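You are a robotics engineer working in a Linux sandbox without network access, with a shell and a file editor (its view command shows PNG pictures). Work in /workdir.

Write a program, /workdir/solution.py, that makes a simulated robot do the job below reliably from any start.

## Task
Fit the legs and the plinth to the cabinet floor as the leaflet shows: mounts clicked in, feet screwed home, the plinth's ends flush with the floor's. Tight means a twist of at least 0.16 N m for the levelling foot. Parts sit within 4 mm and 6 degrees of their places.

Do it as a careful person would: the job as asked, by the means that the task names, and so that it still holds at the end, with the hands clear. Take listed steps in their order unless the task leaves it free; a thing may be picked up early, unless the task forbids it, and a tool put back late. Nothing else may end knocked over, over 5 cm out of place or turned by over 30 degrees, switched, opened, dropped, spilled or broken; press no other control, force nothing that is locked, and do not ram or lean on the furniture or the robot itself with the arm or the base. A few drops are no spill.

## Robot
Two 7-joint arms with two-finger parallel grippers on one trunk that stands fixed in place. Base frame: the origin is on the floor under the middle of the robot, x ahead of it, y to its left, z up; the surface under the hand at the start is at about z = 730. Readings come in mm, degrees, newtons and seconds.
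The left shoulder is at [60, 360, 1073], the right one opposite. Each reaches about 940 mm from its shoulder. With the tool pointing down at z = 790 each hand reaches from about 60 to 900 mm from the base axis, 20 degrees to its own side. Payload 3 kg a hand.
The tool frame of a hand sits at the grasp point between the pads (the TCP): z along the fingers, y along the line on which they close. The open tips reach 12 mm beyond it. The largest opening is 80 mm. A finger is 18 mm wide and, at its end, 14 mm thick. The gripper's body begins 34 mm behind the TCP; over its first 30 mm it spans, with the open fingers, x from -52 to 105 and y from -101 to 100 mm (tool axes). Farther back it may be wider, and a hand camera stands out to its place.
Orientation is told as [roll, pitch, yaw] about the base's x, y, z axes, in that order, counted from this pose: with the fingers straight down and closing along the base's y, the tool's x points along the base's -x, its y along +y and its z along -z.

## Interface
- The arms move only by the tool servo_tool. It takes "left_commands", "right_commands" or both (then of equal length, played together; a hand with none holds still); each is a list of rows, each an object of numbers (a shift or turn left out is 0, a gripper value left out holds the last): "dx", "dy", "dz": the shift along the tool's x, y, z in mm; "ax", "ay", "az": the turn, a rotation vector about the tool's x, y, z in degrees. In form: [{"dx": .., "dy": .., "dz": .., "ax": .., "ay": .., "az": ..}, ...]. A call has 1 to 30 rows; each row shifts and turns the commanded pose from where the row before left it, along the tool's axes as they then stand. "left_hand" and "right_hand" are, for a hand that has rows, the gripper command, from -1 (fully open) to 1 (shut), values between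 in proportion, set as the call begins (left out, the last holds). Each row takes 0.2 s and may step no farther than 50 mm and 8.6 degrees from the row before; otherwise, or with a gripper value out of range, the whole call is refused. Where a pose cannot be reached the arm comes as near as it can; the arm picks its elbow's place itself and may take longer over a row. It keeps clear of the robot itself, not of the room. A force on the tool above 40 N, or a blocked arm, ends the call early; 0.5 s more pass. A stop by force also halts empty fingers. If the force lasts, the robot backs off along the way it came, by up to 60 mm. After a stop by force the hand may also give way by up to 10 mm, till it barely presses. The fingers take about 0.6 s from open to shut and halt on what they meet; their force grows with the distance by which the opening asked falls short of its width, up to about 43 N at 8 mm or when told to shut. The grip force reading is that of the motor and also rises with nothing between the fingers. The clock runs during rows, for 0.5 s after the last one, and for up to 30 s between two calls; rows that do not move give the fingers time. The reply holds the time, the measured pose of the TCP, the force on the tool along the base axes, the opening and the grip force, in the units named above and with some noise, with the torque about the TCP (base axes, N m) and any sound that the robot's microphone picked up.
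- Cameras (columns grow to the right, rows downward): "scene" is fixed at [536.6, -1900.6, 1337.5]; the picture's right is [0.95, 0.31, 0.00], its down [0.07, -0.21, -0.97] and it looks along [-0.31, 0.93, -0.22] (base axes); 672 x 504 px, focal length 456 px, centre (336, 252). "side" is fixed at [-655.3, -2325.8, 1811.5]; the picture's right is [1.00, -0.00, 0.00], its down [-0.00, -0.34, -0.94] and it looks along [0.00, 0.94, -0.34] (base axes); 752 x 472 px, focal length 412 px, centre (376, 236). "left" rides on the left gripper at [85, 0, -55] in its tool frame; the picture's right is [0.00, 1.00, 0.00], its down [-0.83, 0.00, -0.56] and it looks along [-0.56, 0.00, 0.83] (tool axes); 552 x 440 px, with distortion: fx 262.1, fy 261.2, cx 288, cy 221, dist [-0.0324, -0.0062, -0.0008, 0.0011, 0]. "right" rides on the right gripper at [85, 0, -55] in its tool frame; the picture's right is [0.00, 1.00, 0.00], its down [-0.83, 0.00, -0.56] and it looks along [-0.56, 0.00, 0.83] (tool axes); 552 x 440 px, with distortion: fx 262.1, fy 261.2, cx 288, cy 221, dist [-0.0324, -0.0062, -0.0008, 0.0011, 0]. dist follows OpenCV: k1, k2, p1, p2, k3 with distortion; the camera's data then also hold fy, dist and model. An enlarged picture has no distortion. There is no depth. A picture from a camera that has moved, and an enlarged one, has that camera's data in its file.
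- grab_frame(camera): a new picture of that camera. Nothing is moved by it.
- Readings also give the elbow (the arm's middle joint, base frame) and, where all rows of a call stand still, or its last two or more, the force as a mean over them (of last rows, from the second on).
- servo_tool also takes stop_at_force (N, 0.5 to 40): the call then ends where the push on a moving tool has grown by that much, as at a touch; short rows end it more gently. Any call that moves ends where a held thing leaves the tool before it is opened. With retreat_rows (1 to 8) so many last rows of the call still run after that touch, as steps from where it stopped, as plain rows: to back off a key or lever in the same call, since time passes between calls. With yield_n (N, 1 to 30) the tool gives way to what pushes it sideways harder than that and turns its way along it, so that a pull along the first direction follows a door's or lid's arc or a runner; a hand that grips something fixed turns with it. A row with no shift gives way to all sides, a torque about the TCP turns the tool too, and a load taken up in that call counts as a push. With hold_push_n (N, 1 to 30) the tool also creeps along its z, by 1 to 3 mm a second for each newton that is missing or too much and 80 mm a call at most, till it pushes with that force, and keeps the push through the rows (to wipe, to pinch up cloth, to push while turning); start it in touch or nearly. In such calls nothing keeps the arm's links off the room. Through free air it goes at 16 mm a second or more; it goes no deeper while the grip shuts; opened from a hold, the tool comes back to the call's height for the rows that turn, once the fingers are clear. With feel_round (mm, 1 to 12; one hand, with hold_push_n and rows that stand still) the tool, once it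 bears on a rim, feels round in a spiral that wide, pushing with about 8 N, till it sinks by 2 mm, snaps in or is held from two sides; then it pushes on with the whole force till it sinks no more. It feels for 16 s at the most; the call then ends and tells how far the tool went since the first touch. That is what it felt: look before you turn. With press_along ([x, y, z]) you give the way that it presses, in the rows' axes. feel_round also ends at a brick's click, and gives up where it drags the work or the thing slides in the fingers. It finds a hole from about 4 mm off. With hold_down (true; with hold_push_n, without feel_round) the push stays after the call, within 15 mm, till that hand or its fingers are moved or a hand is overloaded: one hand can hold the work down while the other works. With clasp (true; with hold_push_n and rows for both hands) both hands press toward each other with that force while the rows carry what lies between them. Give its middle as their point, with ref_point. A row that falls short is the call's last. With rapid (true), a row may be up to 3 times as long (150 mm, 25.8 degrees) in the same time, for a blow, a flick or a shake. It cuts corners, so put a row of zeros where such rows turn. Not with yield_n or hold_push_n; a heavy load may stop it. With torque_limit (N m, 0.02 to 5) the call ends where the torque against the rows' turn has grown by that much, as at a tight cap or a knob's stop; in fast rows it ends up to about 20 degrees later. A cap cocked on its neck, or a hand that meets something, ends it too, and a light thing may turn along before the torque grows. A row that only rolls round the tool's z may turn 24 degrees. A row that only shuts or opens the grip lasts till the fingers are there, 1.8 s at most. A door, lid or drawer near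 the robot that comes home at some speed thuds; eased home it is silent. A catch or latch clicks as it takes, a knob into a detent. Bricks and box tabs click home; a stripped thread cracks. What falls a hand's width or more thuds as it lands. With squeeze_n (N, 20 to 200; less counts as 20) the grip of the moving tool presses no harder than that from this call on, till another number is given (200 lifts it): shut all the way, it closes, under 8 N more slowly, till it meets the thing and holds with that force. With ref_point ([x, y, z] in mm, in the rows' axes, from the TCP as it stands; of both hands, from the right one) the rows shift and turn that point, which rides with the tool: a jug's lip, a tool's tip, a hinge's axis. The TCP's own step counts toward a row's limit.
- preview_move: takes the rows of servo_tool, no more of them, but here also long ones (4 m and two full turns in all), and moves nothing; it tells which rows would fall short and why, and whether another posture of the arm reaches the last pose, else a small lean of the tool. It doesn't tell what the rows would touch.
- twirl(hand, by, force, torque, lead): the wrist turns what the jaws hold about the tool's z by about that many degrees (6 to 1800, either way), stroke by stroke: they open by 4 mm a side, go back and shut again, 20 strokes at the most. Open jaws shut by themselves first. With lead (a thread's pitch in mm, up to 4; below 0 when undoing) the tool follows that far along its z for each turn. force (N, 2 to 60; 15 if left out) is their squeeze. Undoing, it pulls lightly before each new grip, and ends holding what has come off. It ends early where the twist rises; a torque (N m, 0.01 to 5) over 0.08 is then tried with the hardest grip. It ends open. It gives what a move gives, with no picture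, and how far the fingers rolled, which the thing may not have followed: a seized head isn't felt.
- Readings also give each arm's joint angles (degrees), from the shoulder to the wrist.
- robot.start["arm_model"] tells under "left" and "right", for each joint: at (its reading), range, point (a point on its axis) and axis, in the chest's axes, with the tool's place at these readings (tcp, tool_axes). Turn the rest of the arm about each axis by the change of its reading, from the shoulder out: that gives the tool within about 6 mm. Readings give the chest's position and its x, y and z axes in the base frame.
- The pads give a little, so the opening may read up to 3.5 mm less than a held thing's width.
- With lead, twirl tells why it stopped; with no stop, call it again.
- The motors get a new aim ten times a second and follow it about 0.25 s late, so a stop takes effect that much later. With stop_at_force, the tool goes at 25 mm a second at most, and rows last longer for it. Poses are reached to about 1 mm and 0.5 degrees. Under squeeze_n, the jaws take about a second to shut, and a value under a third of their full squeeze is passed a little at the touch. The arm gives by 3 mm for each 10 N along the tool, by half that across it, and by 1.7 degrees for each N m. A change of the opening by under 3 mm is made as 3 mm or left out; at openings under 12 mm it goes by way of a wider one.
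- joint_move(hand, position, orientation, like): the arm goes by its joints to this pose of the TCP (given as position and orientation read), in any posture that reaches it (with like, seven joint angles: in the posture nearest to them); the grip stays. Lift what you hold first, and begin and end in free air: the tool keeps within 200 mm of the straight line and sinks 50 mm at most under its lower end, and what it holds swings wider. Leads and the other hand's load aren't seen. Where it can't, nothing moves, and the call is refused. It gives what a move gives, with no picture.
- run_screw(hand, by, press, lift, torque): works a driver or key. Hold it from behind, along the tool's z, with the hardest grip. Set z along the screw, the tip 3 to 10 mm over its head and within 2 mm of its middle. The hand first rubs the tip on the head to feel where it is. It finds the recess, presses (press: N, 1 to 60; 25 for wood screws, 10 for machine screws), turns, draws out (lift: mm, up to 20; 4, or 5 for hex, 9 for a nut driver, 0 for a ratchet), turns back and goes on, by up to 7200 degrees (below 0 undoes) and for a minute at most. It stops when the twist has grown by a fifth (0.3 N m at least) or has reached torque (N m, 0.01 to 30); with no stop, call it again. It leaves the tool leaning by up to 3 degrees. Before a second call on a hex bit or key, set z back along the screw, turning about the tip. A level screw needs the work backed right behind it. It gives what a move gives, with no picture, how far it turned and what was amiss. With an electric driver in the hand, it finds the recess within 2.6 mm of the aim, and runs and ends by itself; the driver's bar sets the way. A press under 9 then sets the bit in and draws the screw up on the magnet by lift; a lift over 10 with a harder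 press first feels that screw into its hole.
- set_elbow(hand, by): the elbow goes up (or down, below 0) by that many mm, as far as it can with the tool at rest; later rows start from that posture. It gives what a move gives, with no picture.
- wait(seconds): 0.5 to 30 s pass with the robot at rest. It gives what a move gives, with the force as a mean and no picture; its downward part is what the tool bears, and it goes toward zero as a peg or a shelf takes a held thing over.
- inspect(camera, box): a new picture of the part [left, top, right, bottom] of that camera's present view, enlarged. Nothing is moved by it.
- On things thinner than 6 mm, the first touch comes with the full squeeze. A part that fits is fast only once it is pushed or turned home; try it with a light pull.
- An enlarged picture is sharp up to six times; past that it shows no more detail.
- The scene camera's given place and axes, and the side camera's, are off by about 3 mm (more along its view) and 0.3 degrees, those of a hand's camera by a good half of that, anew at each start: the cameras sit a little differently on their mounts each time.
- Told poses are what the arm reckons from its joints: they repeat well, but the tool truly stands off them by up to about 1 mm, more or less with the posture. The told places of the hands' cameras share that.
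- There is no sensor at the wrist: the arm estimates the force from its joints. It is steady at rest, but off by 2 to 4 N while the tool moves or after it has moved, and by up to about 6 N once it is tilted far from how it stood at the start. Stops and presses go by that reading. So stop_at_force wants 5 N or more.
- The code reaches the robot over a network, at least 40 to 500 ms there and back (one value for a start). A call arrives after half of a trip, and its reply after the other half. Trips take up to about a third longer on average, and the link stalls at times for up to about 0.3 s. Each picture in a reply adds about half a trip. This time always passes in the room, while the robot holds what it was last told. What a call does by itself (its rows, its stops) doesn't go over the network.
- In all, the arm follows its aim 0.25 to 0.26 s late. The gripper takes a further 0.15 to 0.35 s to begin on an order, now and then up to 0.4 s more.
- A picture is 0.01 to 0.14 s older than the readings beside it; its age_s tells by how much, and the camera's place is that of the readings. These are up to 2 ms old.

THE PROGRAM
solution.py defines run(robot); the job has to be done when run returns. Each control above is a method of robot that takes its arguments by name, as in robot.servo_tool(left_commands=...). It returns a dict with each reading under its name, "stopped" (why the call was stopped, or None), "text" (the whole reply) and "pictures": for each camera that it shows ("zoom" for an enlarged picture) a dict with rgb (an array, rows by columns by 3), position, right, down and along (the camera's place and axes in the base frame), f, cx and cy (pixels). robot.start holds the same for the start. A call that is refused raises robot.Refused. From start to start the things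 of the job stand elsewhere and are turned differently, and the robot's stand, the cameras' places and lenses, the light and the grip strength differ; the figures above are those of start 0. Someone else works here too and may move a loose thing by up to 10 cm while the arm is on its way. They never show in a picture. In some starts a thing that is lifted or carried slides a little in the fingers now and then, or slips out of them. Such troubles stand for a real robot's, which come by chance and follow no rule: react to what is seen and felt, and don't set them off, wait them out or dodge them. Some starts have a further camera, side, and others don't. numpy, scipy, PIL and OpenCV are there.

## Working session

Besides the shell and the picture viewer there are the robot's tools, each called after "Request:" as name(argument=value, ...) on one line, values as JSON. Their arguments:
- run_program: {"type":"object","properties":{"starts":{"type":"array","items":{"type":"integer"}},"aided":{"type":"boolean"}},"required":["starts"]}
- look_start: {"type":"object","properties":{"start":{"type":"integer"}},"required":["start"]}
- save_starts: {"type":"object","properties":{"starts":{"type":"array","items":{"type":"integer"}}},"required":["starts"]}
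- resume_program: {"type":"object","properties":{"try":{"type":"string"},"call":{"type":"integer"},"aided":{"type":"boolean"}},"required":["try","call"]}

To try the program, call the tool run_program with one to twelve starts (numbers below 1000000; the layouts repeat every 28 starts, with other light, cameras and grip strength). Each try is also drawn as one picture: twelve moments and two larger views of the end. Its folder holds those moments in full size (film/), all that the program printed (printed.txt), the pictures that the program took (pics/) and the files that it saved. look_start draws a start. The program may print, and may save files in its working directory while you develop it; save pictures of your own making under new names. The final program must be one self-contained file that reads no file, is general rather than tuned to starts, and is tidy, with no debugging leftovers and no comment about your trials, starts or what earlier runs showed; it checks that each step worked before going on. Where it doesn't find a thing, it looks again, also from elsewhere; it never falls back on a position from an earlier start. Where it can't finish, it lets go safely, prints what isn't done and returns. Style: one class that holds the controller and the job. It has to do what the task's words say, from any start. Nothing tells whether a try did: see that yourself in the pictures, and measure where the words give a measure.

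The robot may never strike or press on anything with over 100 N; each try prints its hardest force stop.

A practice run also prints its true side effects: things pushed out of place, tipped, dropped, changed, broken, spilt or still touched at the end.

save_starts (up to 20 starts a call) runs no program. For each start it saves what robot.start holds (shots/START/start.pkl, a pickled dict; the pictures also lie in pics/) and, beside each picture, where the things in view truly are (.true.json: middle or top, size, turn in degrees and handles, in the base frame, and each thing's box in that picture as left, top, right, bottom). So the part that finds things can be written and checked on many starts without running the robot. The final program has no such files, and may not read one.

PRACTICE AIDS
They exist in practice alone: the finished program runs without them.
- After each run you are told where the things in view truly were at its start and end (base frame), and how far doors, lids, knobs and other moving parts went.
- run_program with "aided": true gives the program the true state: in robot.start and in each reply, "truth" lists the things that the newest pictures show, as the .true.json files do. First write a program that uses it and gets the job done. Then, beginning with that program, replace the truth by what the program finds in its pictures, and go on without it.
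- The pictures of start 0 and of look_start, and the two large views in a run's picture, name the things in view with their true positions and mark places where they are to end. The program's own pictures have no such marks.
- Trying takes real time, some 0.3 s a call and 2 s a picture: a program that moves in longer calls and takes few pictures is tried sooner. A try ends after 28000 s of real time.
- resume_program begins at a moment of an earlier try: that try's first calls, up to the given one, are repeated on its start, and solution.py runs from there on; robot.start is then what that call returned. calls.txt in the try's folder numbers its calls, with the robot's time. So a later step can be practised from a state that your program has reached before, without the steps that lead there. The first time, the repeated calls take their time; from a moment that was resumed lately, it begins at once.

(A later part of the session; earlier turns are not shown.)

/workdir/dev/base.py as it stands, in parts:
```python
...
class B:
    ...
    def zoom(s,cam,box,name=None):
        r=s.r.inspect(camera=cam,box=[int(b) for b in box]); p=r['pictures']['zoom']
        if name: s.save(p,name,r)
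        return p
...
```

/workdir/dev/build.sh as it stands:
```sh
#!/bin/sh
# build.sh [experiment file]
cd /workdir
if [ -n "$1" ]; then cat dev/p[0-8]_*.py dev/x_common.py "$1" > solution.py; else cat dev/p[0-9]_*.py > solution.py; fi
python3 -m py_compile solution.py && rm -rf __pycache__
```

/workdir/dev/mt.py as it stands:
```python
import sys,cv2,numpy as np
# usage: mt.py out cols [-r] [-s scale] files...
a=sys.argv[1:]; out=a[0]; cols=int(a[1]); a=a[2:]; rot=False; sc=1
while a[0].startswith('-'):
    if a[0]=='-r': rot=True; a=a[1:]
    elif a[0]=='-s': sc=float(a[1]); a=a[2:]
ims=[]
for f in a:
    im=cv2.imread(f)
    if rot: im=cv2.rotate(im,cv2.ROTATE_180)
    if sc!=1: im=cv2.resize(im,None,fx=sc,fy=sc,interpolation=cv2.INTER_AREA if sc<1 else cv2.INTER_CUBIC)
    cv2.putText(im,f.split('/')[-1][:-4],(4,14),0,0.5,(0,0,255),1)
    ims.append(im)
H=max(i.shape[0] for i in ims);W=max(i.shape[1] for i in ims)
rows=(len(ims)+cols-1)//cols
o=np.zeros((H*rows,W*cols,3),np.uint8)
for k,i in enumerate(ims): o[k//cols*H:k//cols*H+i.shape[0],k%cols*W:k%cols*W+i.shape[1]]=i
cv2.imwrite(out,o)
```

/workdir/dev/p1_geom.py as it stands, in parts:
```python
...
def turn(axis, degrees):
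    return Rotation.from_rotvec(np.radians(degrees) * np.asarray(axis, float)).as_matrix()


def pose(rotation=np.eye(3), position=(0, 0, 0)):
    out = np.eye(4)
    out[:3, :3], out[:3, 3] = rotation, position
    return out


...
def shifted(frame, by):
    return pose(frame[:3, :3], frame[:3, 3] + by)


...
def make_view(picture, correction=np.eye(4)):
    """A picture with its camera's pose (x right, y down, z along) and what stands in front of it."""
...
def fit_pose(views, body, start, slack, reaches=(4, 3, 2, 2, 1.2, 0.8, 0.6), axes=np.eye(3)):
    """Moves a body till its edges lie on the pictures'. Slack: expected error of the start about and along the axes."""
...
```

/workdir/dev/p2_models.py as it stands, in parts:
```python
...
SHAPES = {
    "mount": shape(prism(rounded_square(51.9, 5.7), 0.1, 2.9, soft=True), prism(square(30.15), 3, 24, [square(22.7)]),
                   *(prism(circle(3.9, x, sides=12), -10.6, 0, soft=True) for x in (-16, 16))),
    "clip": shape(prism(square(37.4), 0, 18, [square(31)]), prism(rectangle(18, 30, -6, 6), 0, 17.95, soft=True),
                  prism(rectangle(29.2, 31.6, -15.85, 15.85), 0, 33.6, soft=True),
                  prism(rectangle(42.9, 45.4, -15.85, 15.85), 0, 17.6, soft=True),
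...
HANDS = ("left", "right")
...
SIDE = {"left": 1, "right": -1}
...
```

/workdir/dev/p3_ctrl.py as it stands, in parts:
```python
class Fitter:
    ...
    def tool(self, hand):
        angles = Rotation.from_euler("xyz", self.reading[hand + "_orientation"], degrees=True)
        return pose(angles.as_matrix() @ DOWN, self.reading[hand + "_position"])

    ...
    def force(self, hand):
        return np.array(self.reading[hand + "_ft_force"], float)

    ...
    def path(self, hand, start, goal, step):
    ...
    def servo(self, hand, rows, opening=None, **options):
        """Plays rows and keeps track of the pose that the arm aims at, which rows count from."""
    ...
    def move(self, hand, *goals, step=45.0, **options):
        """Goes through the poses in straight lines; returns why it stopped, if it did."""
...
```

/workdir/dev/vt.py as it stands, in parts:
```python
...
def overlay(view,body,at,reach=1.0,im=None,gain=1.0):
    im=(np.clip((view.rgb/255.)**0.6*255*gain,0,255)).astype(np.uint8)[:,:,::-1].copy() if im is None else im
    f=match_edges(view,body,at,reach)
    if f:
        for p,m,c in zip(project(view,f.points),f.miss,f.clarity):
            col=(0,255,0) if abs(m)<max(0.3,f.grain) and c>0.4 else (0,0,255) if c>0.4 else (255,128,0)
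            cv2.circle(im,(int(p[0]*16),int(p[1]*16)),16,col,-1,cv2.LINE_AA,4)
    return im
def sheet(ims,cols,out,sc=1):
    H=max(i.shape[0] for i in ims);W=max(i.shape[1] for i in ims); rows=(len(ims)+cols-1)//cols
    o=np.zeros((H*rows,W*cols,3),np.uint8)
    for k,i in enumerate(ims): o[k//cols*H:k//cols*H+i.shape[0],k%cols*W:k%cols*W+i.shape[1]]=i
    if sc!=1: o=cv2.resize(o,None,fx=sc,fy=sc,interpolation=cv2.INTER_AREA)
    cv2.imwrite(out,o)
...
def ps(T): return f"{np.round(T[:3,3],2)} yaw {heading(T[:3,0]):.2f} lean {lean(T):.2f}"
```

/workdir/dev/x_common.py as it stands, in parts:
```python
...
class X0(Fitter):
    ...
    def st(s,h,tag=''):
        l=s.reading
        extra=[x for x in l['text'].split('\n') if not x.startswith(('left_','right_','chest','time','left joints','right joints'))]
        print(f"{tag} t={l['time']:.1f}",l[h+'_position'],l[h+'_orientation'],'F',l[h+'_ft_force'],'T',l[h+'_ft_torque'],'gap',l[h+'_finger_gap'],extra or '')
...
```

Request:
run_program(starts=[0], aided=true)

```text
start 0: the program ran to its end; ended at 304 s after 142 calls; force stops 0; side effects: none; picture: runs/008_start0/film.png
truly, at the start (base frame, mm): cabinet leg middle [787.0, -51.0, 769.0], turned -41.0 degrees; cabinet leg middle [831.0, 137.0, 769.0], turned 18.0 degrees; cabinet leg middle [634.0, -33.0, 769.0], turned 106.0 degrees; cabinet leg middle [891.0, -49.0, 769.0], turned -10.0 degrees; plinth clip middle [471.0, 469.0, 747.0], turned -102.0 degrees; plinth clip middle [392.0, 269.0, 747.0], turned 45.0 degrees; plinth board middle [727.0, 181.0, 778.0], turned -90.0 degrees; leg mount middle [576.0, 581.0, 747.0], turned -27.0 degrees; levelling foot middle [876.0, -164.0, 744.0], turned 160.0 degrees; leg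 mount middle [403.0, 183.0, 747.0], turned 175.0 degrees; levelling foot middle [357.0, -242.0, 744.0], turned 48.0 degrees; leg mount middle [399.0, 384.0, 747.0], turned -74.0 degrees; levelling foot middle [528.0, -266.0, 744.0], turned -128.0 degrees; leg mount middle [688.0, 608.0, 747.0], turned 121.0 degrees; levelling foot middle [419.0, -105.0, 744.0], turned 150.0 degrees; leg board middle [611.0, -125.0, 740.0], turned -90.0 degrees
truly, at the end (base frame, mm): cabinet leg middle [787.0, -51.0, 769.0], turned -41.0 degrees; cabinet leg middle [831.0, 137.0, 769.0], turned 18.0 degrees; cabinet leg middle [546.0, 38.0, 798.0], turned 88.0 degrees; cabinet leg middle [891.0, -49.0, 769.0], turned -10.0 degrees; plinth clip middle [534.0, 262.0, 797.0], turned -90.0 degrees; plinth clip middle [532.0, 38.0, 796.0], turned -90.0 degrees; plinth board middle [727.0, 181.0, 778.0], turned -90.0 degrees; leg mount middle [576.0, 581.0, 747.0], turned -27.0 degrees; levelling foot middle [876.0, -164.0, 744.0], turned 160.0 degrees; leg mount middle [546.0, 38.0, 763.0], turned 90.0 degrees; levelling foot middle [357.0, -242.0, 744.0], turned 48.0 degrees; leg mount middle [546.0, 262.0, 763.0], turned -90.0 degrees; levelling foot middle [528.0, -266.0, 744.0], turned -128.0 degrees; leg mount middle [688.0, 608.0, 747.0], turned 121.0 degrees; levelling foot middle [546.0, 38.0, 838.0], turned 148.0 degrees; cabinet floor middle [586.0, 150.0, 747.0], turned -90.0 degrees
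1 [633.9, -33.7, 797.9] [0.0, -0.3, 16.4] F [0.7, 0.4, 1.3] T [0.0, 0.03, 0.0] gap 29.0 
inhand [ 0.53 -0.42 68.05] [ 0.46 -0.06 -0.06] 0.8963745991507467
mount [546.31  36.9  754.49] yaw 89.77 lean 0.31 0.6678906667939816
goal [547.28  36.86 825.54]
above t=153.4 [547.3, 37.5, 849.0] [0.4, 0.1, -0.3] F [0.7, -1.0, 1.4] T [0.23, -0.05, 0.15] gap 29.0 
touch t=156.6 [546.8, 37.8, 826.9] [0.4, 0.1, -0.3] F [-2.3, -3.6, 6.8] T [0.21, 0.01, 0.17] gap 29.0 
push10 t=158.8 [546.9, 37.8, 826.9] [0.4, 0.1, -0.3] F [-2.9, -4.4, 9.0] T [0.21, 0.04, 0.18] gap 29.0 
push20 t=161.0 [547.1, 38.0, 826.9] [0.3, 0.0, -0.2] F [-6.3, -7.9, 19.2] T [0.11, 0.12, 0.19] gap 29.0 
push30 t=163.2 [547.4, 37.9, 826.6] [0.5, 0.2, 0.0] F [-8.0, -9.0, 28.8] T [0.01, 0.12, 0.17] gap 29.0 
open t=166.2 [547.6, 38.1, 826.8] [0.4, 0.5, 0.0] F [0.0, -1.6, 0.4] T [0.17, 0.01, 0.14] gap 46.0 
placed [546.49  37.85 758.71] yaw 89.90 lean 0.20
seen [-1.3 -0.2  0.5] 0.68
grip t=177.4 [417.2, -105.2, 753.8] [0.2, 0.1, 0.0] F [0.6, 0.3, 0.5] T [-0.02, 0.03, 0.1] gap 45.6 
inhand [-0.59  0.   11.36] [0.13 1.01 0.  ] 0.7675029035192419
leg [546.13  37.77 758.28] yaw 89.88 lean 0.35 0.6813673606552877
goal [545.41  37.73 847.12]
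above t=183.9 [544.8, 38.5, 862.5] [0.0, -0.8, 0.0] F [0.2, 0.1, 1.8] T [-0.02, -0.06, 0.23] gap 45.6 
touch t=185.9 [544.8, 38.5, 856.3] [-0.1, -0.6, 0.0] F [0.6, -0.8, 1.7] T [0.16, 0.08, -0.02] gap 45.6 ["stopped in row 7 (right hand): the force on the tool changed by as much as was asked; the commanded pose now lies on the row's line, as far along as the tool got"]
push6 t=188.1 [544.6, 38.5, 856.3] [0.0, -0.8, 0.0] F [-1.2, -2.0, 6.3] T [0.08, 0.24, 0.05] gap 45.6 
twirl t=243.7 [544.6, 37.4, 851.2] [-0.8, -1.0, 0.3] F [-0.4, 0.8, 0.4] T [0.03, -0.21, -0.15] gap 69.2 ['fingers rolled: 720.0', 'strokes: 6']
None
twirl t=285.2 [544.7, 37.7, 848.5] [-1.5, 0.1, 48.9] F [0.0, 1.3, 0.5] T [-0.12, -0.18, -0.01] gap 69.8 ['fingers rolled: 350.0', 'strokes: 5', 'stopped: the twist at the wrist rose to the torque asked for']
the twist at the wrist rose to the torque asked for
twirl t=299.6 [544.7, 38.1, 848.7] [-1.4, 0.1, 42.9] F [0.3, 1.1, 0.4] T [-0.03, -0.13, 0.13] gap 69.6 ['fingers rolled: 2.0', 'strokes: 2', 'stopped: the twist at the wrist rose to the torque asked for']
the twist at the wrist rose to the torque asked for
open t=301.4 [544.7, 38.1, 848.8] [-1.4, 0.1, 42.9] F [0.3, 1.0, 0.3] T [-0.02, -0.13, 0.12] gap 61.6 
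placed [544.46  36.97 837.91] yaw 150.03 lean 1.74
```

```bash
cd /workdir; R=runs/008_start0; cut -c1-215 $R/printed.txt | head -52; python3 dev/mt.py /tmp/m.png 4 -r -s 0.7 $R/{c0h,c0t,c0d,c1d,l0t,l0d,f0h,f0d}.png
```

```text
seen [1.5 0.4 0.4] 0.87
grip t=11.9 [404.1, 184.0, 758.4] [0.1, -0.1, 84.9] F [-2.3, 0.5, -0.9] T [-0.11, -0.21, -0.04] gap 30.0 
seen [1.8 0.5 0.6] 0.87
grip t=24.7 [405.0, 183.2, 759.0] [0.2, -0.1, 84.0] F [0.5, -1.1, -2.2] T [-0.06, 0.13, -0.11] gap 30.0 
inhand [ 1.1  -0.91 17.88] [ 0.07 -0.18  0.  ] 0.9262755536540969
floor [586.   148.92 756.17] yaw -0.11 lean 0.00 0.9943516167712826
goal [546.95  37.87 774.05]
above t=32.9 [546.2, 38.1, 787.7] [0.0, 0.3, -0.3] F [-0.9, -1.0, -1.3] T [0.01, -0.03, -0.02] gap 30.0 
touch t=35.3 [546.8, 37.9, 775.0] [0.0, 0.3, -0.3] F [-2.9, -0.1, -1.9] T [-0.13, -0.33, -0.02] gap 30.0 ["stopped in row 8 (left hand): the force on the tool changed by as much as was asked; the commanded pose now 
push30 t=37.5 [547.4, 37.6, 773.8] [-0.1, 0.0, -0.2] F [-11.5, 6.5, 30.1] T [0.21, -0.09, -0.08] gap 30.0 ['heard: snap']
open t=39.8 [548.4, 37.7, 773.9] [-0.1, 0.0, -0.2] F [-1.4, -1.5, -1.5] T [0.07, -0.13, 0.03] gap 46.0 
placed [546.81  36.7  755.71] yaw 89.70 lean 0.20
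seen [ 0.8 -1.1  0.1] 0.9
grip t=50.5 [399.7, 383.5, 758.0] [-0.1, 0.1, 15.7] F [-1.5, -0.3, -1.0] T [-0.03, -0.17, -0.21] gap 30.0 
inhand [ 0.64 -0.58 16.92] [-0.01 -0.19  0.02] 0.9076949703418408
floor [586.09 148.67 756.1 ] yaw -0.04 lean 0.00 0.9947846836993708
goal [546.88 261.29 773.02]
above t=57.6 [546.0, 261.0, 786.3] [-0.1, 0.2, 0.0] F [0.5, -0.2, -0.3] T [0.12, 0.09, -0.06] gap 30.0 
touch t=59.9 [546.9, 261.4, 774.3] [-0.1, 0.2, 0.0] F [-0.8, 1.5, -1.2] T [-0.08, 0.02, 0.0] gap 30.0 ["stopped in row 8 (left hand): the force on the tool changed by as much as was asked; the commanded pose now lie
push15 t=62.1 [547.1, 261.2, 774.1] [-0.1, 0.0, 0.0] F [-4.1, 2.8, 13.9] T [-0.04, -0.08, -0.11] gap 30.0 
push22 t=64.3 [546.8, 261.5, 773.1] [-0.1, 0.0, 0.0] F [-6.4, 2.6, 21.2] T [0.07, -0.09, -0.24] gap 30.0 ['heard: snap']
push30 t=66.5 [546.9, 261.5, 773.1] [-0.2, 0.0, 0.0] F [-8.9, 3.6, 29.2] T [0.08, -0.03, -0.25] gap 30.0 
open t=68.8 [547.9, 261.7, 773.1] [-0.2, 0.1, 0.0] F [-3.0, 1.0, -2.5] T [-0.24, -0.29, -0.08] gap 46.0 
placed [546.58 260.7  755.82] yaw -90.09 lean 0.21
seen [1.3 1.8 0.6] 0.9
grip t=85.2 [383.7, 280.3, 744.7] [0.1, 0.0, 134.5] F [-1.1, -0.5, -0.1] T [-0.1, -0.1, -0.2] gap 36.8 
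inhand [ 0.96 -0.63 14.06] [ 0.18 -0.11  0.72] 0.8689748280279602
mount [546.5   36.58 755.64] yaw 89.73 lean 0.06 0.8634505258559428
goal [547.5   37.17 772.7 ]
above t=99.4 [547.9, 37.9, 796.3] [0.2, 0.3, 0.4] F [-0.6, 1.0, 0.5] T [-0.19, 0.11, -0.06] gap 36.6 
touch t=100.9 [547.6, 37.3, 794.7] [0.2, 0.3, 0.4] F [-0.5, 0.8, 0.2] T [-0.27, -0.07, -0.05] gap 36.6 ["stopped in row 5 (left hand): the force on the tool changed by as much as was asked; the commanded pose now li
push10 t=103.1 [547.7, 37.2, 794.7] [0.1, 0.3, 0.4] F [-3.6, 2.5, 9.9] T [-0.27, 0.0, -0.06] gap 36.6 
open t=105.5 [547.6, 37.3, 794.7] [0.2, 0.3, 0.4] F [-0.7, 0.6, 0.4] T [-0.3, -0.07, -0.06] gap 51.6 
placed [545.48  36.87 760.1 ] yaw 179.95 lean 0.96
seen [-0.5 -0.5  0.3] 0.92
grip t=116.8 [483.6, 465.8, 743.9] [0.1, 0.0, -12.4] F [-1.1, -0.5, -1.6] T [-0.05, 0.05, -0.01] gap 36.6 
inhand [-0.33 -1.18 13.82] [ 0.1  -0.14  0.32] 0.8857066054822373
mount [546.64 260.68 755.67] yaw -90.10 lean 0.05 0.8613995464810197
goal [546.34 261.85 772.49]
above t=123.3 [546.9, 261.6, 797.0] [0.0, 0.2, 0.3] F [-1.1, 1.6, -0.5] T [-0.3, 0.0, -0.23] gap 36.6 
touch t=124.8 [547.0, 261.3, 794.2] [0.0, 0.2, 0.3] F [-2.1, 1.0, 0.1] T [-0.15, -0.24, -0.25] gap 36.6 ["stopped in row 4 (left hand): the force on the tool changed by as much as was asked; the commanded pose now l
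push10 t=127.0 [547.1, 261.2, 794.1] [0.1, 0.2, 0.2] F [-5.6, 1.9, 10.7] T [-0.16, -0.14, -0.25] gap 36.6 
push20 t=129.2 [547.1, 261.1, 794.1] [0.1, 0.4, 0.2] F [-7.4, 2.9, 19.2] T [-0.15, 0.01, -0.28] gap 36.6 
push30 t=131.4 [547.2, 261.1, 794.0] [0.1, 0.5, 0.1] F [-9.7, 4.1, 30.3] T [-0.19, 0.19, -0.28] gap 36.6 
open t=133.8 [547.7, 261.8, 794.0] [0.1, 0.6, 0.1] F [-1.5, 0.6, -1.7] T [0.04, -0.11, -0.11] gap 51.6 
placed [546.09 260.95 760.  ] yaw -179.91 lean 0.43
seen [-0.1 -0.1 -0.3] 0.91
grip t=147.1 [633.9, -33.7, 797.9] [0.0, -0.3, 16.4] F [0.7, 0.4, 1.3] T [0.0, 0.03, 0.0] gap 29.0 
inhand [ 0.53 -0.42 68.05] [ 0.46 -0.06 -0.06] 0.8963745991507467
mount [546.31  36.9  754.49] yaw 89.77 lean 0.31 0.6678906667939816
goal [547.28  36.86 825.54]
above t=153.4 [547.3, 37.5, 849.0] [0.4, 0.1, -0.3] F [0.7, -1.0, 1.4] T [0.23, -0.05, 0.15] gap 29.0 
```

View /tmp/m.png

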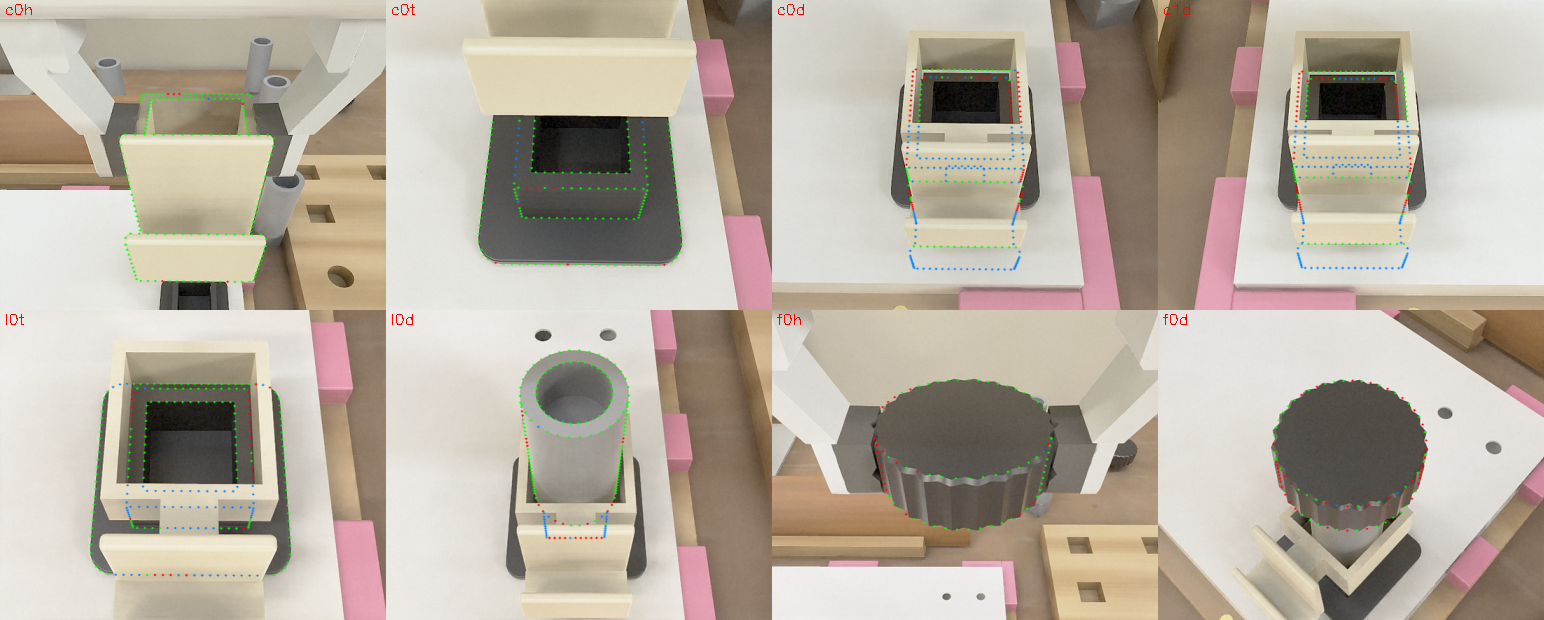

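```bash
cd /workdir
grep -n "" runs/008_start0/calls.txt | awk '$2>95 && $2<104'; 
cat > dev/e3.py <<'E'
def run(robot):
    print(robot.start.keys(), robot.start.get('pictures',{}).keys())
    robot.start.setdefault('arm_model',{h:{'point':[[60,360*SIDE[h],0]]} for h in HANDS})
    for h in HANDS: robot.start['pictures'][h]=robot.grab_frame(camera=h)['pictures'][h]
    s=X0(robot); h='left'
    top=s.tool(h)
    for off,fr in (((0,0),2),((1.2,0),2),((-1,1),3),((0,-1.5),3),((2,2),4)):
        s.move(h,shifted(s.tool(h),[0,0,6]),step=4)
        s.move(h,shifted(top,[*off,8]),step=8); s.move(h,shifted(top,[*off,-3]),step=2,stop_at_force=6); s.st(h,f'touch {off}')
        s.servo(h,[{}]*5,hold_push_n=15,feel_round=fr); s.st(h,'feel'); print(s.reading['stopped'])
        if s.tool(h)[2,3]>775:
            s.servo(h,[{}]*8,hold_push_n=15); s.st(h,'push')
        s.move(h,shifted(s.tool(h),[0,0,top[2,3]-s.tool(h)[2,3]+3]),step=4); s.st(h,'out')
E
dev/build.sh dev/e3.py
```

```text
64:64 96.4 s servo_tool
65:65 96.5 s inspect
66:66 97.6 s servo_tool
67:67 97.7 s inspect
68:68 99.4 s servo_tool
69:69 100.9 s servo_tool
70:70 103.1 s servo_tool
```

Request:
resume_program(try="008_start0", call=69, aided=true)

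```text
start 0: the program ran to its end; ended at 187 s after 32 calls; force stops 0; side effects: lg clip2 is still touched; picture: runs/009_start0/film.png
truly, at the start (base frame, mm): cabinet leg middle [787.0, -51.0, 769.0], turned -41.0 degrees; cabinet leg middle [831.0, 137.0, 769.0], turned 18.0 degrees; cabinet leg middle [634.0, -33.0, 769.0], turned 106.0 degrees; cabinet leg middle [891.0, -49.0, 769.0], turned -10.0 degrees; plinth clip middle [471.0, 469.0, 747.0], turned -102.0 degrees; plinth clip middle [392.0, 269.0, 747.0], turned 45.0 degrees; plinth board middle [727.0, 181.0, 778.0], turned -90.0 degrees; leg mount middle [576.0, 581.0, 747.0], turned -27.0 degrees; levelling foot middle [876.0, -164.0, 744.0], turned 160.0 degrees; leg mount middle [403.0, 183.0, 747.0], turned 175.0 degrees; levelling foot middle [357.0, -242.0, 744.0], turned 48.0 degrees; leg mount middle [399.0, 384.0, 747.0], turned -74.0 degrees; levelling foot middle [528.0, -266.0, 744.0], turned -128.0 degrees; leg mount middle [688.0, 608.0, 747.0], turned 121.0 degrees; levelling foot middle [419.0, -105.0, 744.0], turned 150.0 degrees; leg board middle [611.0, -125.0, 740.0], turned -90.0 degrees
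truly, at the end (base frame, mm): cabinet leg middle [787.0, -51.0, 769.0], turned -41.0 degrees; cabinet leg middle [831.0, 137.0, 769.0], turned 18.0 degrees; cabinet leg middle [634.0, -33.0, 769.0], turned 106.0 degrees; cabinet leg middle [891.0, -49.0, 769.0], turned -10.0 degrees; plinth clip middle [471.0, 469.0, 747.0], turned -102.0 degrees; plinth clip middle [535.0, 38.0, 797.0], turned -90.0 degrees; plinth board middle [727.0, 181.0, 778.0], turned -90.0 degrees; leg mount middle [576.0, 581.0, 747.0], turned -27.0 degrees; levelling foot middle [876.0, -164.0, 744.0], turned 160.0 degrees; leg mount middle [546.0, 38.0, 763.0], turned 90.0 degrees; levelling foot middle [357.0, -242.0, 744.0], turned 48.0 degrees; levelling foot middle [528.0, -266.0, 744.0], turned -128.0 degrees; leg mount middle [688.0, 608.0, 747.0], turned 121.0 degrees; levelling foot middle [419.0, -105.0, 744.0], turned 150.0 degrees; cabinet floor middle [586.0, 150.0, 747.0], turned -90.0 degrees; leg board middle [611.0, -125.0, 740.0], turned -90.0 degrees
.0, 0.15, -0.22] gap 36.6 
touch (-1, 1) t=134.9 [548.5, 39.0, 800.7] [0.4, 0.2, 0.7] F [2.6, 1.0, -4.0] T [0.01, -0.21, -0.08] gap 36.6 ["stopped in row 4 (left hand): the force on the tool changed by as much as was asked; the commanded pose now lies on the row's line, as far along as the tool got"]
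feel t=152.7 [549.3, 37.4, 794.3] [0.5, 1.5, 1.1] F [4.7, 3.6, 7.1] T [-0.01, -0.33, -0.22] gap 36.6 ['the left tool went since the first touch: [-0.6, -0.9, 0.0]', 'heard: pop']
None
push t=154.9 [549.0, 37.3, 793.8] [0.4, 1.7, 1.1] F [2.8, 2.7, 14.3] T [0.09, -0.12, -0.13] gap 36.6 
out t=155.7 [548.7, 37.4, 794.3] [0.3, 1.6, 0.7] F [6.8, 3.4, 7.1] T [0.01, -0.14, -0.09] gap 36.6 
touch (0, -1.5) t=159.2 [546.3, 35.3, 797.4] [0.3, 1.0, 0.2] F [0.0, 1.0, -1.2] T [0.1, 0.04, -0.04] gap 36.6 ["stopped in row 5 (left hand): the force on the tool changed by as much as was asked; the commanded pose now lies on the row's line, as far along as the tool got"]
feel t=171.0 [551.3, 38.1, 794.2] [0.5, 3.6, -0.5] F [-2.0, 0.8, 0.0] T [-0.33, -0.1, -0.2] gap 36.6 ['the left tool went since the first touch: [5.2, 2.8, -3.2]', 'stopped in row 5 (left hand): it sank and bears again, or is held from two sides; the commanded pose is now the measured one']
stopped in row 5 (left hand): it sank and bears again, or is held from two sides; the commanded pose is now the measured one
push t=173.2 [551.6, 37.5, 794.1] [0.4, 3.6, -0.5] F [-5.3, 1.7, 13.4] T [-0.28, 0.04, -0.12] gap 36.6 
out t=174.0 [551.6, 37.5, 794.2] [0.5, 3.6, -0.5] F [-3.5, 0.9, 7.2] T [-0.03, -0.19, -0.17] gap 36.6 
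touch (2, 2) t=177.3 [549.0, 38.9, 796.6] [0.1, 0.5, 0.2] F [-2.9, -1.8, -2.7] T [-0.2, 0.34, -0.24] gap 36.6 ["stopped in row 5 (left hand): the force on the tool changed by as much as was asked; the commanded pose now lies on the row's line, as far along as the tool got"]
feel t=184.2 [548.4, 38.5, 795.4] [0.3, -0.7, -0.1] F [-1.5, 0.3, 0.2] T [-0.12, -0.09, 0.0] gap 36.6 ['the left tool went since the first touch: [-1.2, -0.2, 1.1]', 'stopped in row 5 (left hand): it sank and bears again, or is held from two sides; the commanded pose is now the measured one']
stopped in row 5 (left hand): it sank and bears again, or is held from two sides; the commanded pose is now the measured one
push t=186.4 [548.4, 38.3, 794.5] [0.2, -0.4, -0.1] F [-3.0, 0.7, 15.5] T [0.12, 0.54, 0.14] gap 36.6 
out t=187.2 [549.1, 38.3, 793.8] [0.2, -0.3, 0.0] F [2.3, 0.0, 8.7] T [-0.14, 0.36, -0.04] gap 36.6 ['heard: snap']
```

```bash
cd /workdir; R=runs/009_start0; cut -c1-330 $R/printed.txt | head -12; ls $R/film $R/pics
```

```text
dict_keys(['stopped', 'text', 'time', 'left_position', 'left_orientation', 'left_ft_force', 'left_ft_torque', 'left_finger_gap', 'left_grasp_force', 'left_joint angles', 'left_elbow', 'right_position', 'right_orientation', 'right_ft_force', 'right_ft_torque', 'right_finger_gap', 'right_grasp_force', 'right_joint angles', 'right_
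touch (0, 0) t=105.3 [548.0, 37.5, 794.4] [0.2, 0.0, 0.4] F [-0.6, -0.3, 0.3] T [-0.05, 0.05, 0.0] gap 36.6 ["stopped in row 7 (left hand): the force on the tool changed by as much as was asked; the commanded pose now lies on the row's line, as far along as the tool got"]
feel t=110.3 [546.9, 38.0, 794.6] [0.2, 0.0, 0.6] F [-0.2, 0.2, -0.8] T [-0.09, 0.06, -0.05] gap 36.6 ['the left tool went since the first touch: [-0.9, 0.8, 0.0]', 'stopped in row 5 (left hand): it sank and bears again, or is held from two sides; the commanded pose is now the measured one']
stopped in row 5 (left hand): it sank and bears again, or is held from two sides; the commanded pose is now the measured one
push t=112.5 [547.6, 37.4, 794.4] [0.1, 0.1, 0.7] F [-5.9, 3.0, 15.9] T [-0.12, 0.13, -0.03] gap 36.6 
out t=113.3 [547.8, 37.4, 794.4] [0.1, 0.1, 0.7] F [-3.2, 1.4, 7.6] T [-0.13, 0.0, -0.18] gap 36.6 
touch (1.2, 0) t=117.3 [549.2, 37.6, 794.6] [0.4, 0.3, 0.6] F [-0.9, 0.3, -1.0] T [-0.02, -0.22, 0.01] gap 36.6 ["stopped in row 7 (left hand): the force on the tool changed by as much as was asked; the commanded pose now lies on the row's line, as far along as the tool got"]
feel t=128.5 [550.1, 38.1, 794.4] [0.1, 0.1, -0.4] F [-0.6, 0.9, -2.1] T [-0.16, 0.08, -0.23] gap 36.6 ['the left tool went since the first touch: [1.0, 1.2, 0.0]', 'stopped in row 5 (left hand): it sank and bears again, or is held from two sides; the commanded pose is now the measured one']
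stopped in row 5 (left hand): it sank and bears again, or is held from two sides; the commanded pose is now the measured one
push t=130.7 [550.6, 37.7, 794.4] [0.1, 0.2, -0.4] F [-4.6, 2.1, 13.3] T [-0.06, 0.22, -0.25] gap 36.6 
out t=131.5 [550.7, 37.8, 794.1] [0.1, 0.2, -0.4] F [-2.9, 2.4, 7.4] T [0.0, 0.15, -0.22] gap 36.6 
touch (-1, 1) t=134.9 [548.5, 39.0, 800.7] [0.4, 0.2, 0.7] F [2.6, 1.0, -4.0] T [0.01, -0.21, -0.08] gap 36.6 ["stopped in row 4 (left hand): the force on the tool changed by as much as was asked; the commanded pose now lies on the row's line, as far along as the tool got"]
runs/009_start0/film:
00_0s.png
01_13s.png
02_27s.png
03_40s.png
04_52s.png
05_64s.png
06_80s.png
07_95s.png
08_110s.png
09_128s.png
10_171s.png
11_187s.png

runs/009_start0/pics:
086_left.json
086_left.png
087_right.json
087_right.png
```

```bash
cd /workdir; cat dev/p1_geom.py dev/p2_models.py > dev/lib_gen.py; cat >> dev/vt.py <<'E'
import json
exec(open('/workdir/dev/p2_models.py').read())
def lp(run,n):
    import glob
    f=glob.glob(f'/workdir/runs/{run}*/pics/{n:03d}_*.png')[0]
    d=json.load(open(f[:-4]+'.json')); d['rgb']=cv2.imread(f)[:,:,::-1].copy()
    return make_view(d)
E
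rm dev/lib_gen.py; ls runs/008_start0/pics/*zoom.png | xargs -n1 basename | tr '\n' ' '; cat > /tmp/t1.py <<'E'
import sys; sys.path.insert(0,'/workdir/dev')
from vt import *
import glob
ns=[int(f.split('/')[-1][:3]) for f in sorted(glob.glob('/workdir/runs/008_start0/pics/*zoom.png'))]
ims=[]
for n,y in ((ns[12],37),(ns[16],261)):
    v=lp('008',n)
    C=fit_pose([v],SHAPES['clip'],pose(turn(Z,180),[546.5,y,780]),[2,2,2,3,3,3])
    v.blockers=[(SHAPES['clip'],C)]
    M=fit_pose([v],SHAPES['mount'],pose(turn(Z,90),[546.5,y,755.7]),[.2,.2,1,1,1,1],(1.5,1,1,.6,.6))
    print(n,ps(C),'|',ps(M))
    im=overlay(v,SHAPES['mount'],M); v.blockers=[]; im=overlay(v,SHAPES['clip'],C,im=im)
    ims.append(cv2.resize(im[::-1,::-1][30:330,130:430],None,fx=2,fy=2))
sheet(ims,2,'/tmp/m.png')
E
python3 /tmp/t1.py
```

```text
008_zoom.png 019_zoom.png 025_zoom.png 027_zoom.png 035_zoom.png 043_zoom.png 049_zoom.png 051_zoom.png 062_zoom.png 071_zoom.png 079_zoom.png 081_zoom.png 089_zoom.png 097_zoom.png 103_zoom.png 105_zoom.png 115_zoom.png 124_zoom.png 130_zoom.png 132_zoom.png 141_zoom.png 149_zoom.png 155_zoom.png 157_zoom.png 170_zoom.png 89 [546.74  36.54 780.72] yaw 179.71 lean 0.16 | [546.77  36.51 755.53] yaw 89.75 lean 0.00
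115 [547.31 260.66 780.7 ] yaw 179.82 lean 0.77 | [547.09 260.61 755.84] yaw 89.85 lean 0.00
```

View /tmp/m.png

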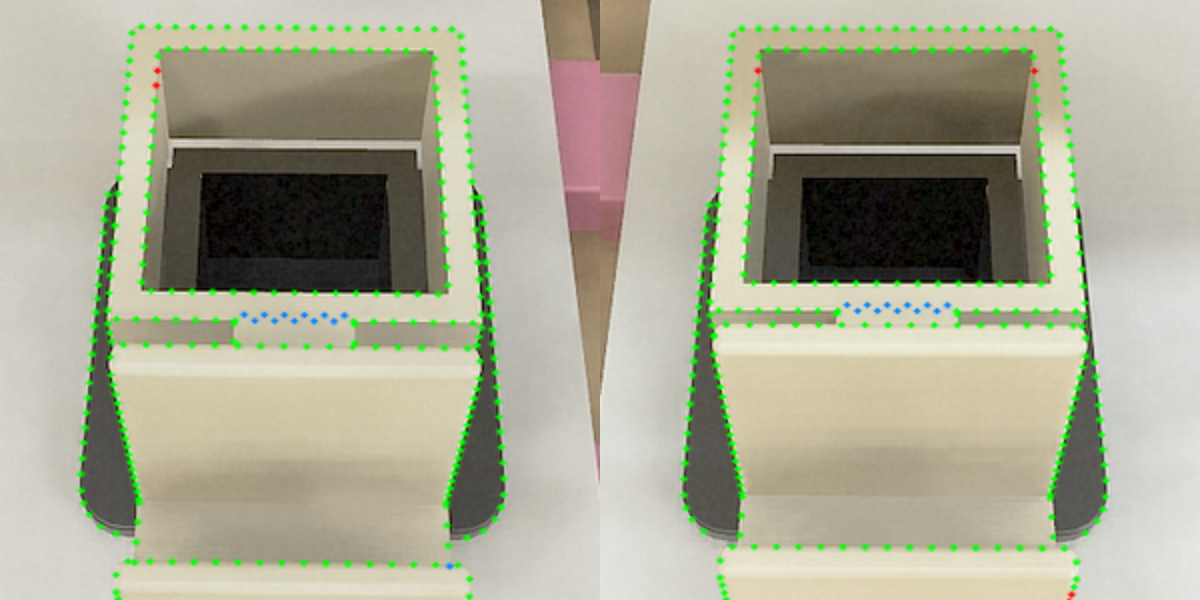

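```bash
cd /workdir
cat > dev/e3.py <<'E'
def run(robot):
    robot.start.setdefault('arm_model',{h:{'point':[[60,360*SIDE[h],0]]} for h in HANDS})
    for h in HANDS: robot.start['pictures'][h]=robot.grab_frame(camera=h)['pictures'][h]
    s=X0(robot); h='left'
    def down(): return s.tool(h)[2,3]<776
    for i in range(12):
        f=s.force(h); T=s.tool(h)
        d=T[:3,:3].T@np.array([f[0]*0.1,f[1]*0.1,-1.3 if f[2]<34 else 0])
        s.servo(h,[dict(dx=d[0],dy=d[1],dz=d[2]),{},{}]); s.st(h,'push')
    for k in ('az','ay','ax'):
        if down(): break
        s.servo(h,[{k:1},{k:1},{k:-1},{k:-1},{k:-1},{k:-1},{k:1},{k:1},{},{}],hold_push_n=25); s.st(h,k)
    s.servo(h,[{}]*25,hold_push_n=30,yield_n=2); s.st(h,'yield')
E
dev/build.sh dev/e3.py
```

```text
(no output)
```

Request:
resume_program(try="008_start0", call=69, aided=true)

```text
start 0: the program ran to its end; ended at 129 s after 18 calls; force stops 0; side effects: lg clip2 is still touched; picture: runs/010_start0/film.png
truly, at the start (base frame, mm): cabinet leg middle [787.0, -51.0, 769.0], turned -41.0 degrees; cabinet leg middle [831.0, 137.0, 769.0], turned 18.0 degrees; cabinet leg middle [634.0, -33.0, 769.0], turned 106.0 degrees; cabinet leg middle [891.0, -49.0, 769.0], turned -10.0 degrees; plinth clip middle [471.0, 469.0, 747.0], turned -102.0 degrees; plinth clip middle [392.0, 269.0, 747.0], turned 45.0 degrees; plinth board middle [727.0, 181.0, 778.0], turned -90.0 degrees; leg mount middle [576.0, 581.0, 747.0], turned -27.0 degrees; levelling foot middle [876.0, -164.0, 744.0], turned 160.0 degrees; leg mount middle [403.0, 183.0, 747.0], turned 175.0 degrees; levelling foot middle [357.0, -242.0, 744.0], turned 48.0 degrees; leg mount middle [399.0, 384.0, 747.0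], turned -74.0 degrees; levelling foot middle [528.0, -266.0, 744.0], turned -128.0 degrees; leg mount middle [688.0, 608.0, 747.0], turned 121.0 degrees; levelling foot middle [419.0, -105.0, 744.0], turned 150.0 degrees; leg board middle [611.0, -125.0, 740.0], turned -90.0 degrees
truly, at the end (base frame, mm): cabinet leg middle [787.0, -51.0, 769.0], turned -41.0 degrees; cabinet leg middle [831.0, 137.0, 769.0], turned 18.0 degrees; cabinet leg middle [634.0, -33.0, 769.0], turned 106.0 degrees; cabinet leg middle [891.0, -49.0, 769.0], turned -10.0 degrees; plinth clip middle [471.0, 469.0, 747.0], turned -102.0 degrees; plinth clip middle [535.0, 38.0, 796.0], turned -90.0 degrees; plinth board middle [727.0, 181.0, 778.0], turned -90.0 degrees; leg mount middle [576.0, 581.0, 747.0], turned -27.0 degrees; levelling foot middle [876.0, -164.0, 744.0], turned 160.0 degrees; leg mount middle [546.0, 38.0, 763.0], turned 90.0 degrees; levelling foot middle [357.0, -242.0, 744.0], turned 48.0 degrees; levelling foot middle [528.0, -266.0, 744.0], turned -128.0 degrees; leg mount middle [688.0, 608.0, 747.0], turned 121.0 degrees; levelling foot middle [419.0, -105.0, 744.0], turned 150.0 degrees; cabinet floor middle [586.0, 150.0, 747.0], turned -90.0 degrees; leg board middle [611.0, -125.0, 740.0], turned -90.0 degrees
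push t=102.4 [547.8, 37.4, 794.6] [0.2, 0.3, 0.4] F [-1.1, 1.0, 2.8] T [-0.28, -0.05, -0.07] gap 36.6 
push t=103.7 [547.8, 37.7, 794.6] [0.1, 0.3, 0.4] F [-1.2, 0.6, 7.0] T [-0.34, 0.0, -0.06] gap 36.6 
push t=104.8 [547.9, 37.5, 794.6] [0.1, 0.3, 0.4] F [-3.6, 1.9, 10.0] T [-0.22, 0.0, -0.09] gap 36.6 
push t=106.1 [547.9, 37.6, 794.5] [0.0, 0.3, 0.4] F [-3.2, 0.9, 11.6] T [-0.22, -0.04, -0.04] gap 36.6 
push t=107.3 [547.9, 37.6, 794.5] [0.0, 0.2, 0.4] F [-3.8, 1.2, 13.9] T [-0.21, -0.03, -0.04] gap 36.6 
push t=108.5 [547.9, 37.5, 794.4] [0.1, 0.2, 0.4] F [-2.9, 2.1, 18.1] T [-0.16, -0.01, -0.04] gap 36.6 
push t=109.7 [547.8, 37.5, 794.4] [0.0, 0.1, 0.4] F [-2.0, 0.3, 19.7] T [-0.12, 0.03, -0.03] gap 36.6 
push t=110.9 [547.8, 37.5, 794.4] [0.1, 0.2, 0.4] F [-2.8, 0.5, 22.1] T [-0.09, 0.06, -0.03] gap 36.6 
push t=112.2 [547.9, 37.5, 794.4] [0.1, 0.2, 0.4] F [-3.6, 0.8, 24.5] T [-0.08, 0.1, -0.04] gap 36.6 
push t=113.4 [547.9, 37.5, 794.4] [0.1, 0.3, 0.4] F [-2.5, 1.9, 28.6] T [-0.05, 0.18, -0.04] gap 36.6 
push t=114.6 [547.9, 37.5, 794.4] [0.1, 0.3, 0.4] F [-3.2, 2.3, 30.9] T [-0.04, 0.21, -0.05] gap 36.6 
push t=115.8 [547.9, 37.5, 794.3] [0.1, 0.3, 0.4] F [-3.9, 2.5, 33.3] T [-0.01, 0.23, -0.06] gap 36.6 
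az t=118.4 [547.9, 37.7, 794.3] [0.1, 0.1, 0.9] F [-0.5, 0.4, 23.4] T [-0.01, 0.35, 0.25] gap 36.6 
ay t=121.0 [548.0, 37.7, 793.1] [-0.1, -0.1, 0.5] F [0.7, -0.7, 24.0] T [-0.22, 0.11, -0.18] gap 36.6 
ax t=123.6 [548.3, 37.5, 792.6] [-0.4, -0.1, 0.4] F [-0.4, -0.7, 23.7] T [-0.21, 0.01, -0.16] gap 36.6 
yield t=129.2 [548.8, 37.6, 791.3] [-0.8, 2.5, 0.4] F [-1.6, 0.8, 31.3] T [-0.31, 0.19, -0.15] gap 36.6
```

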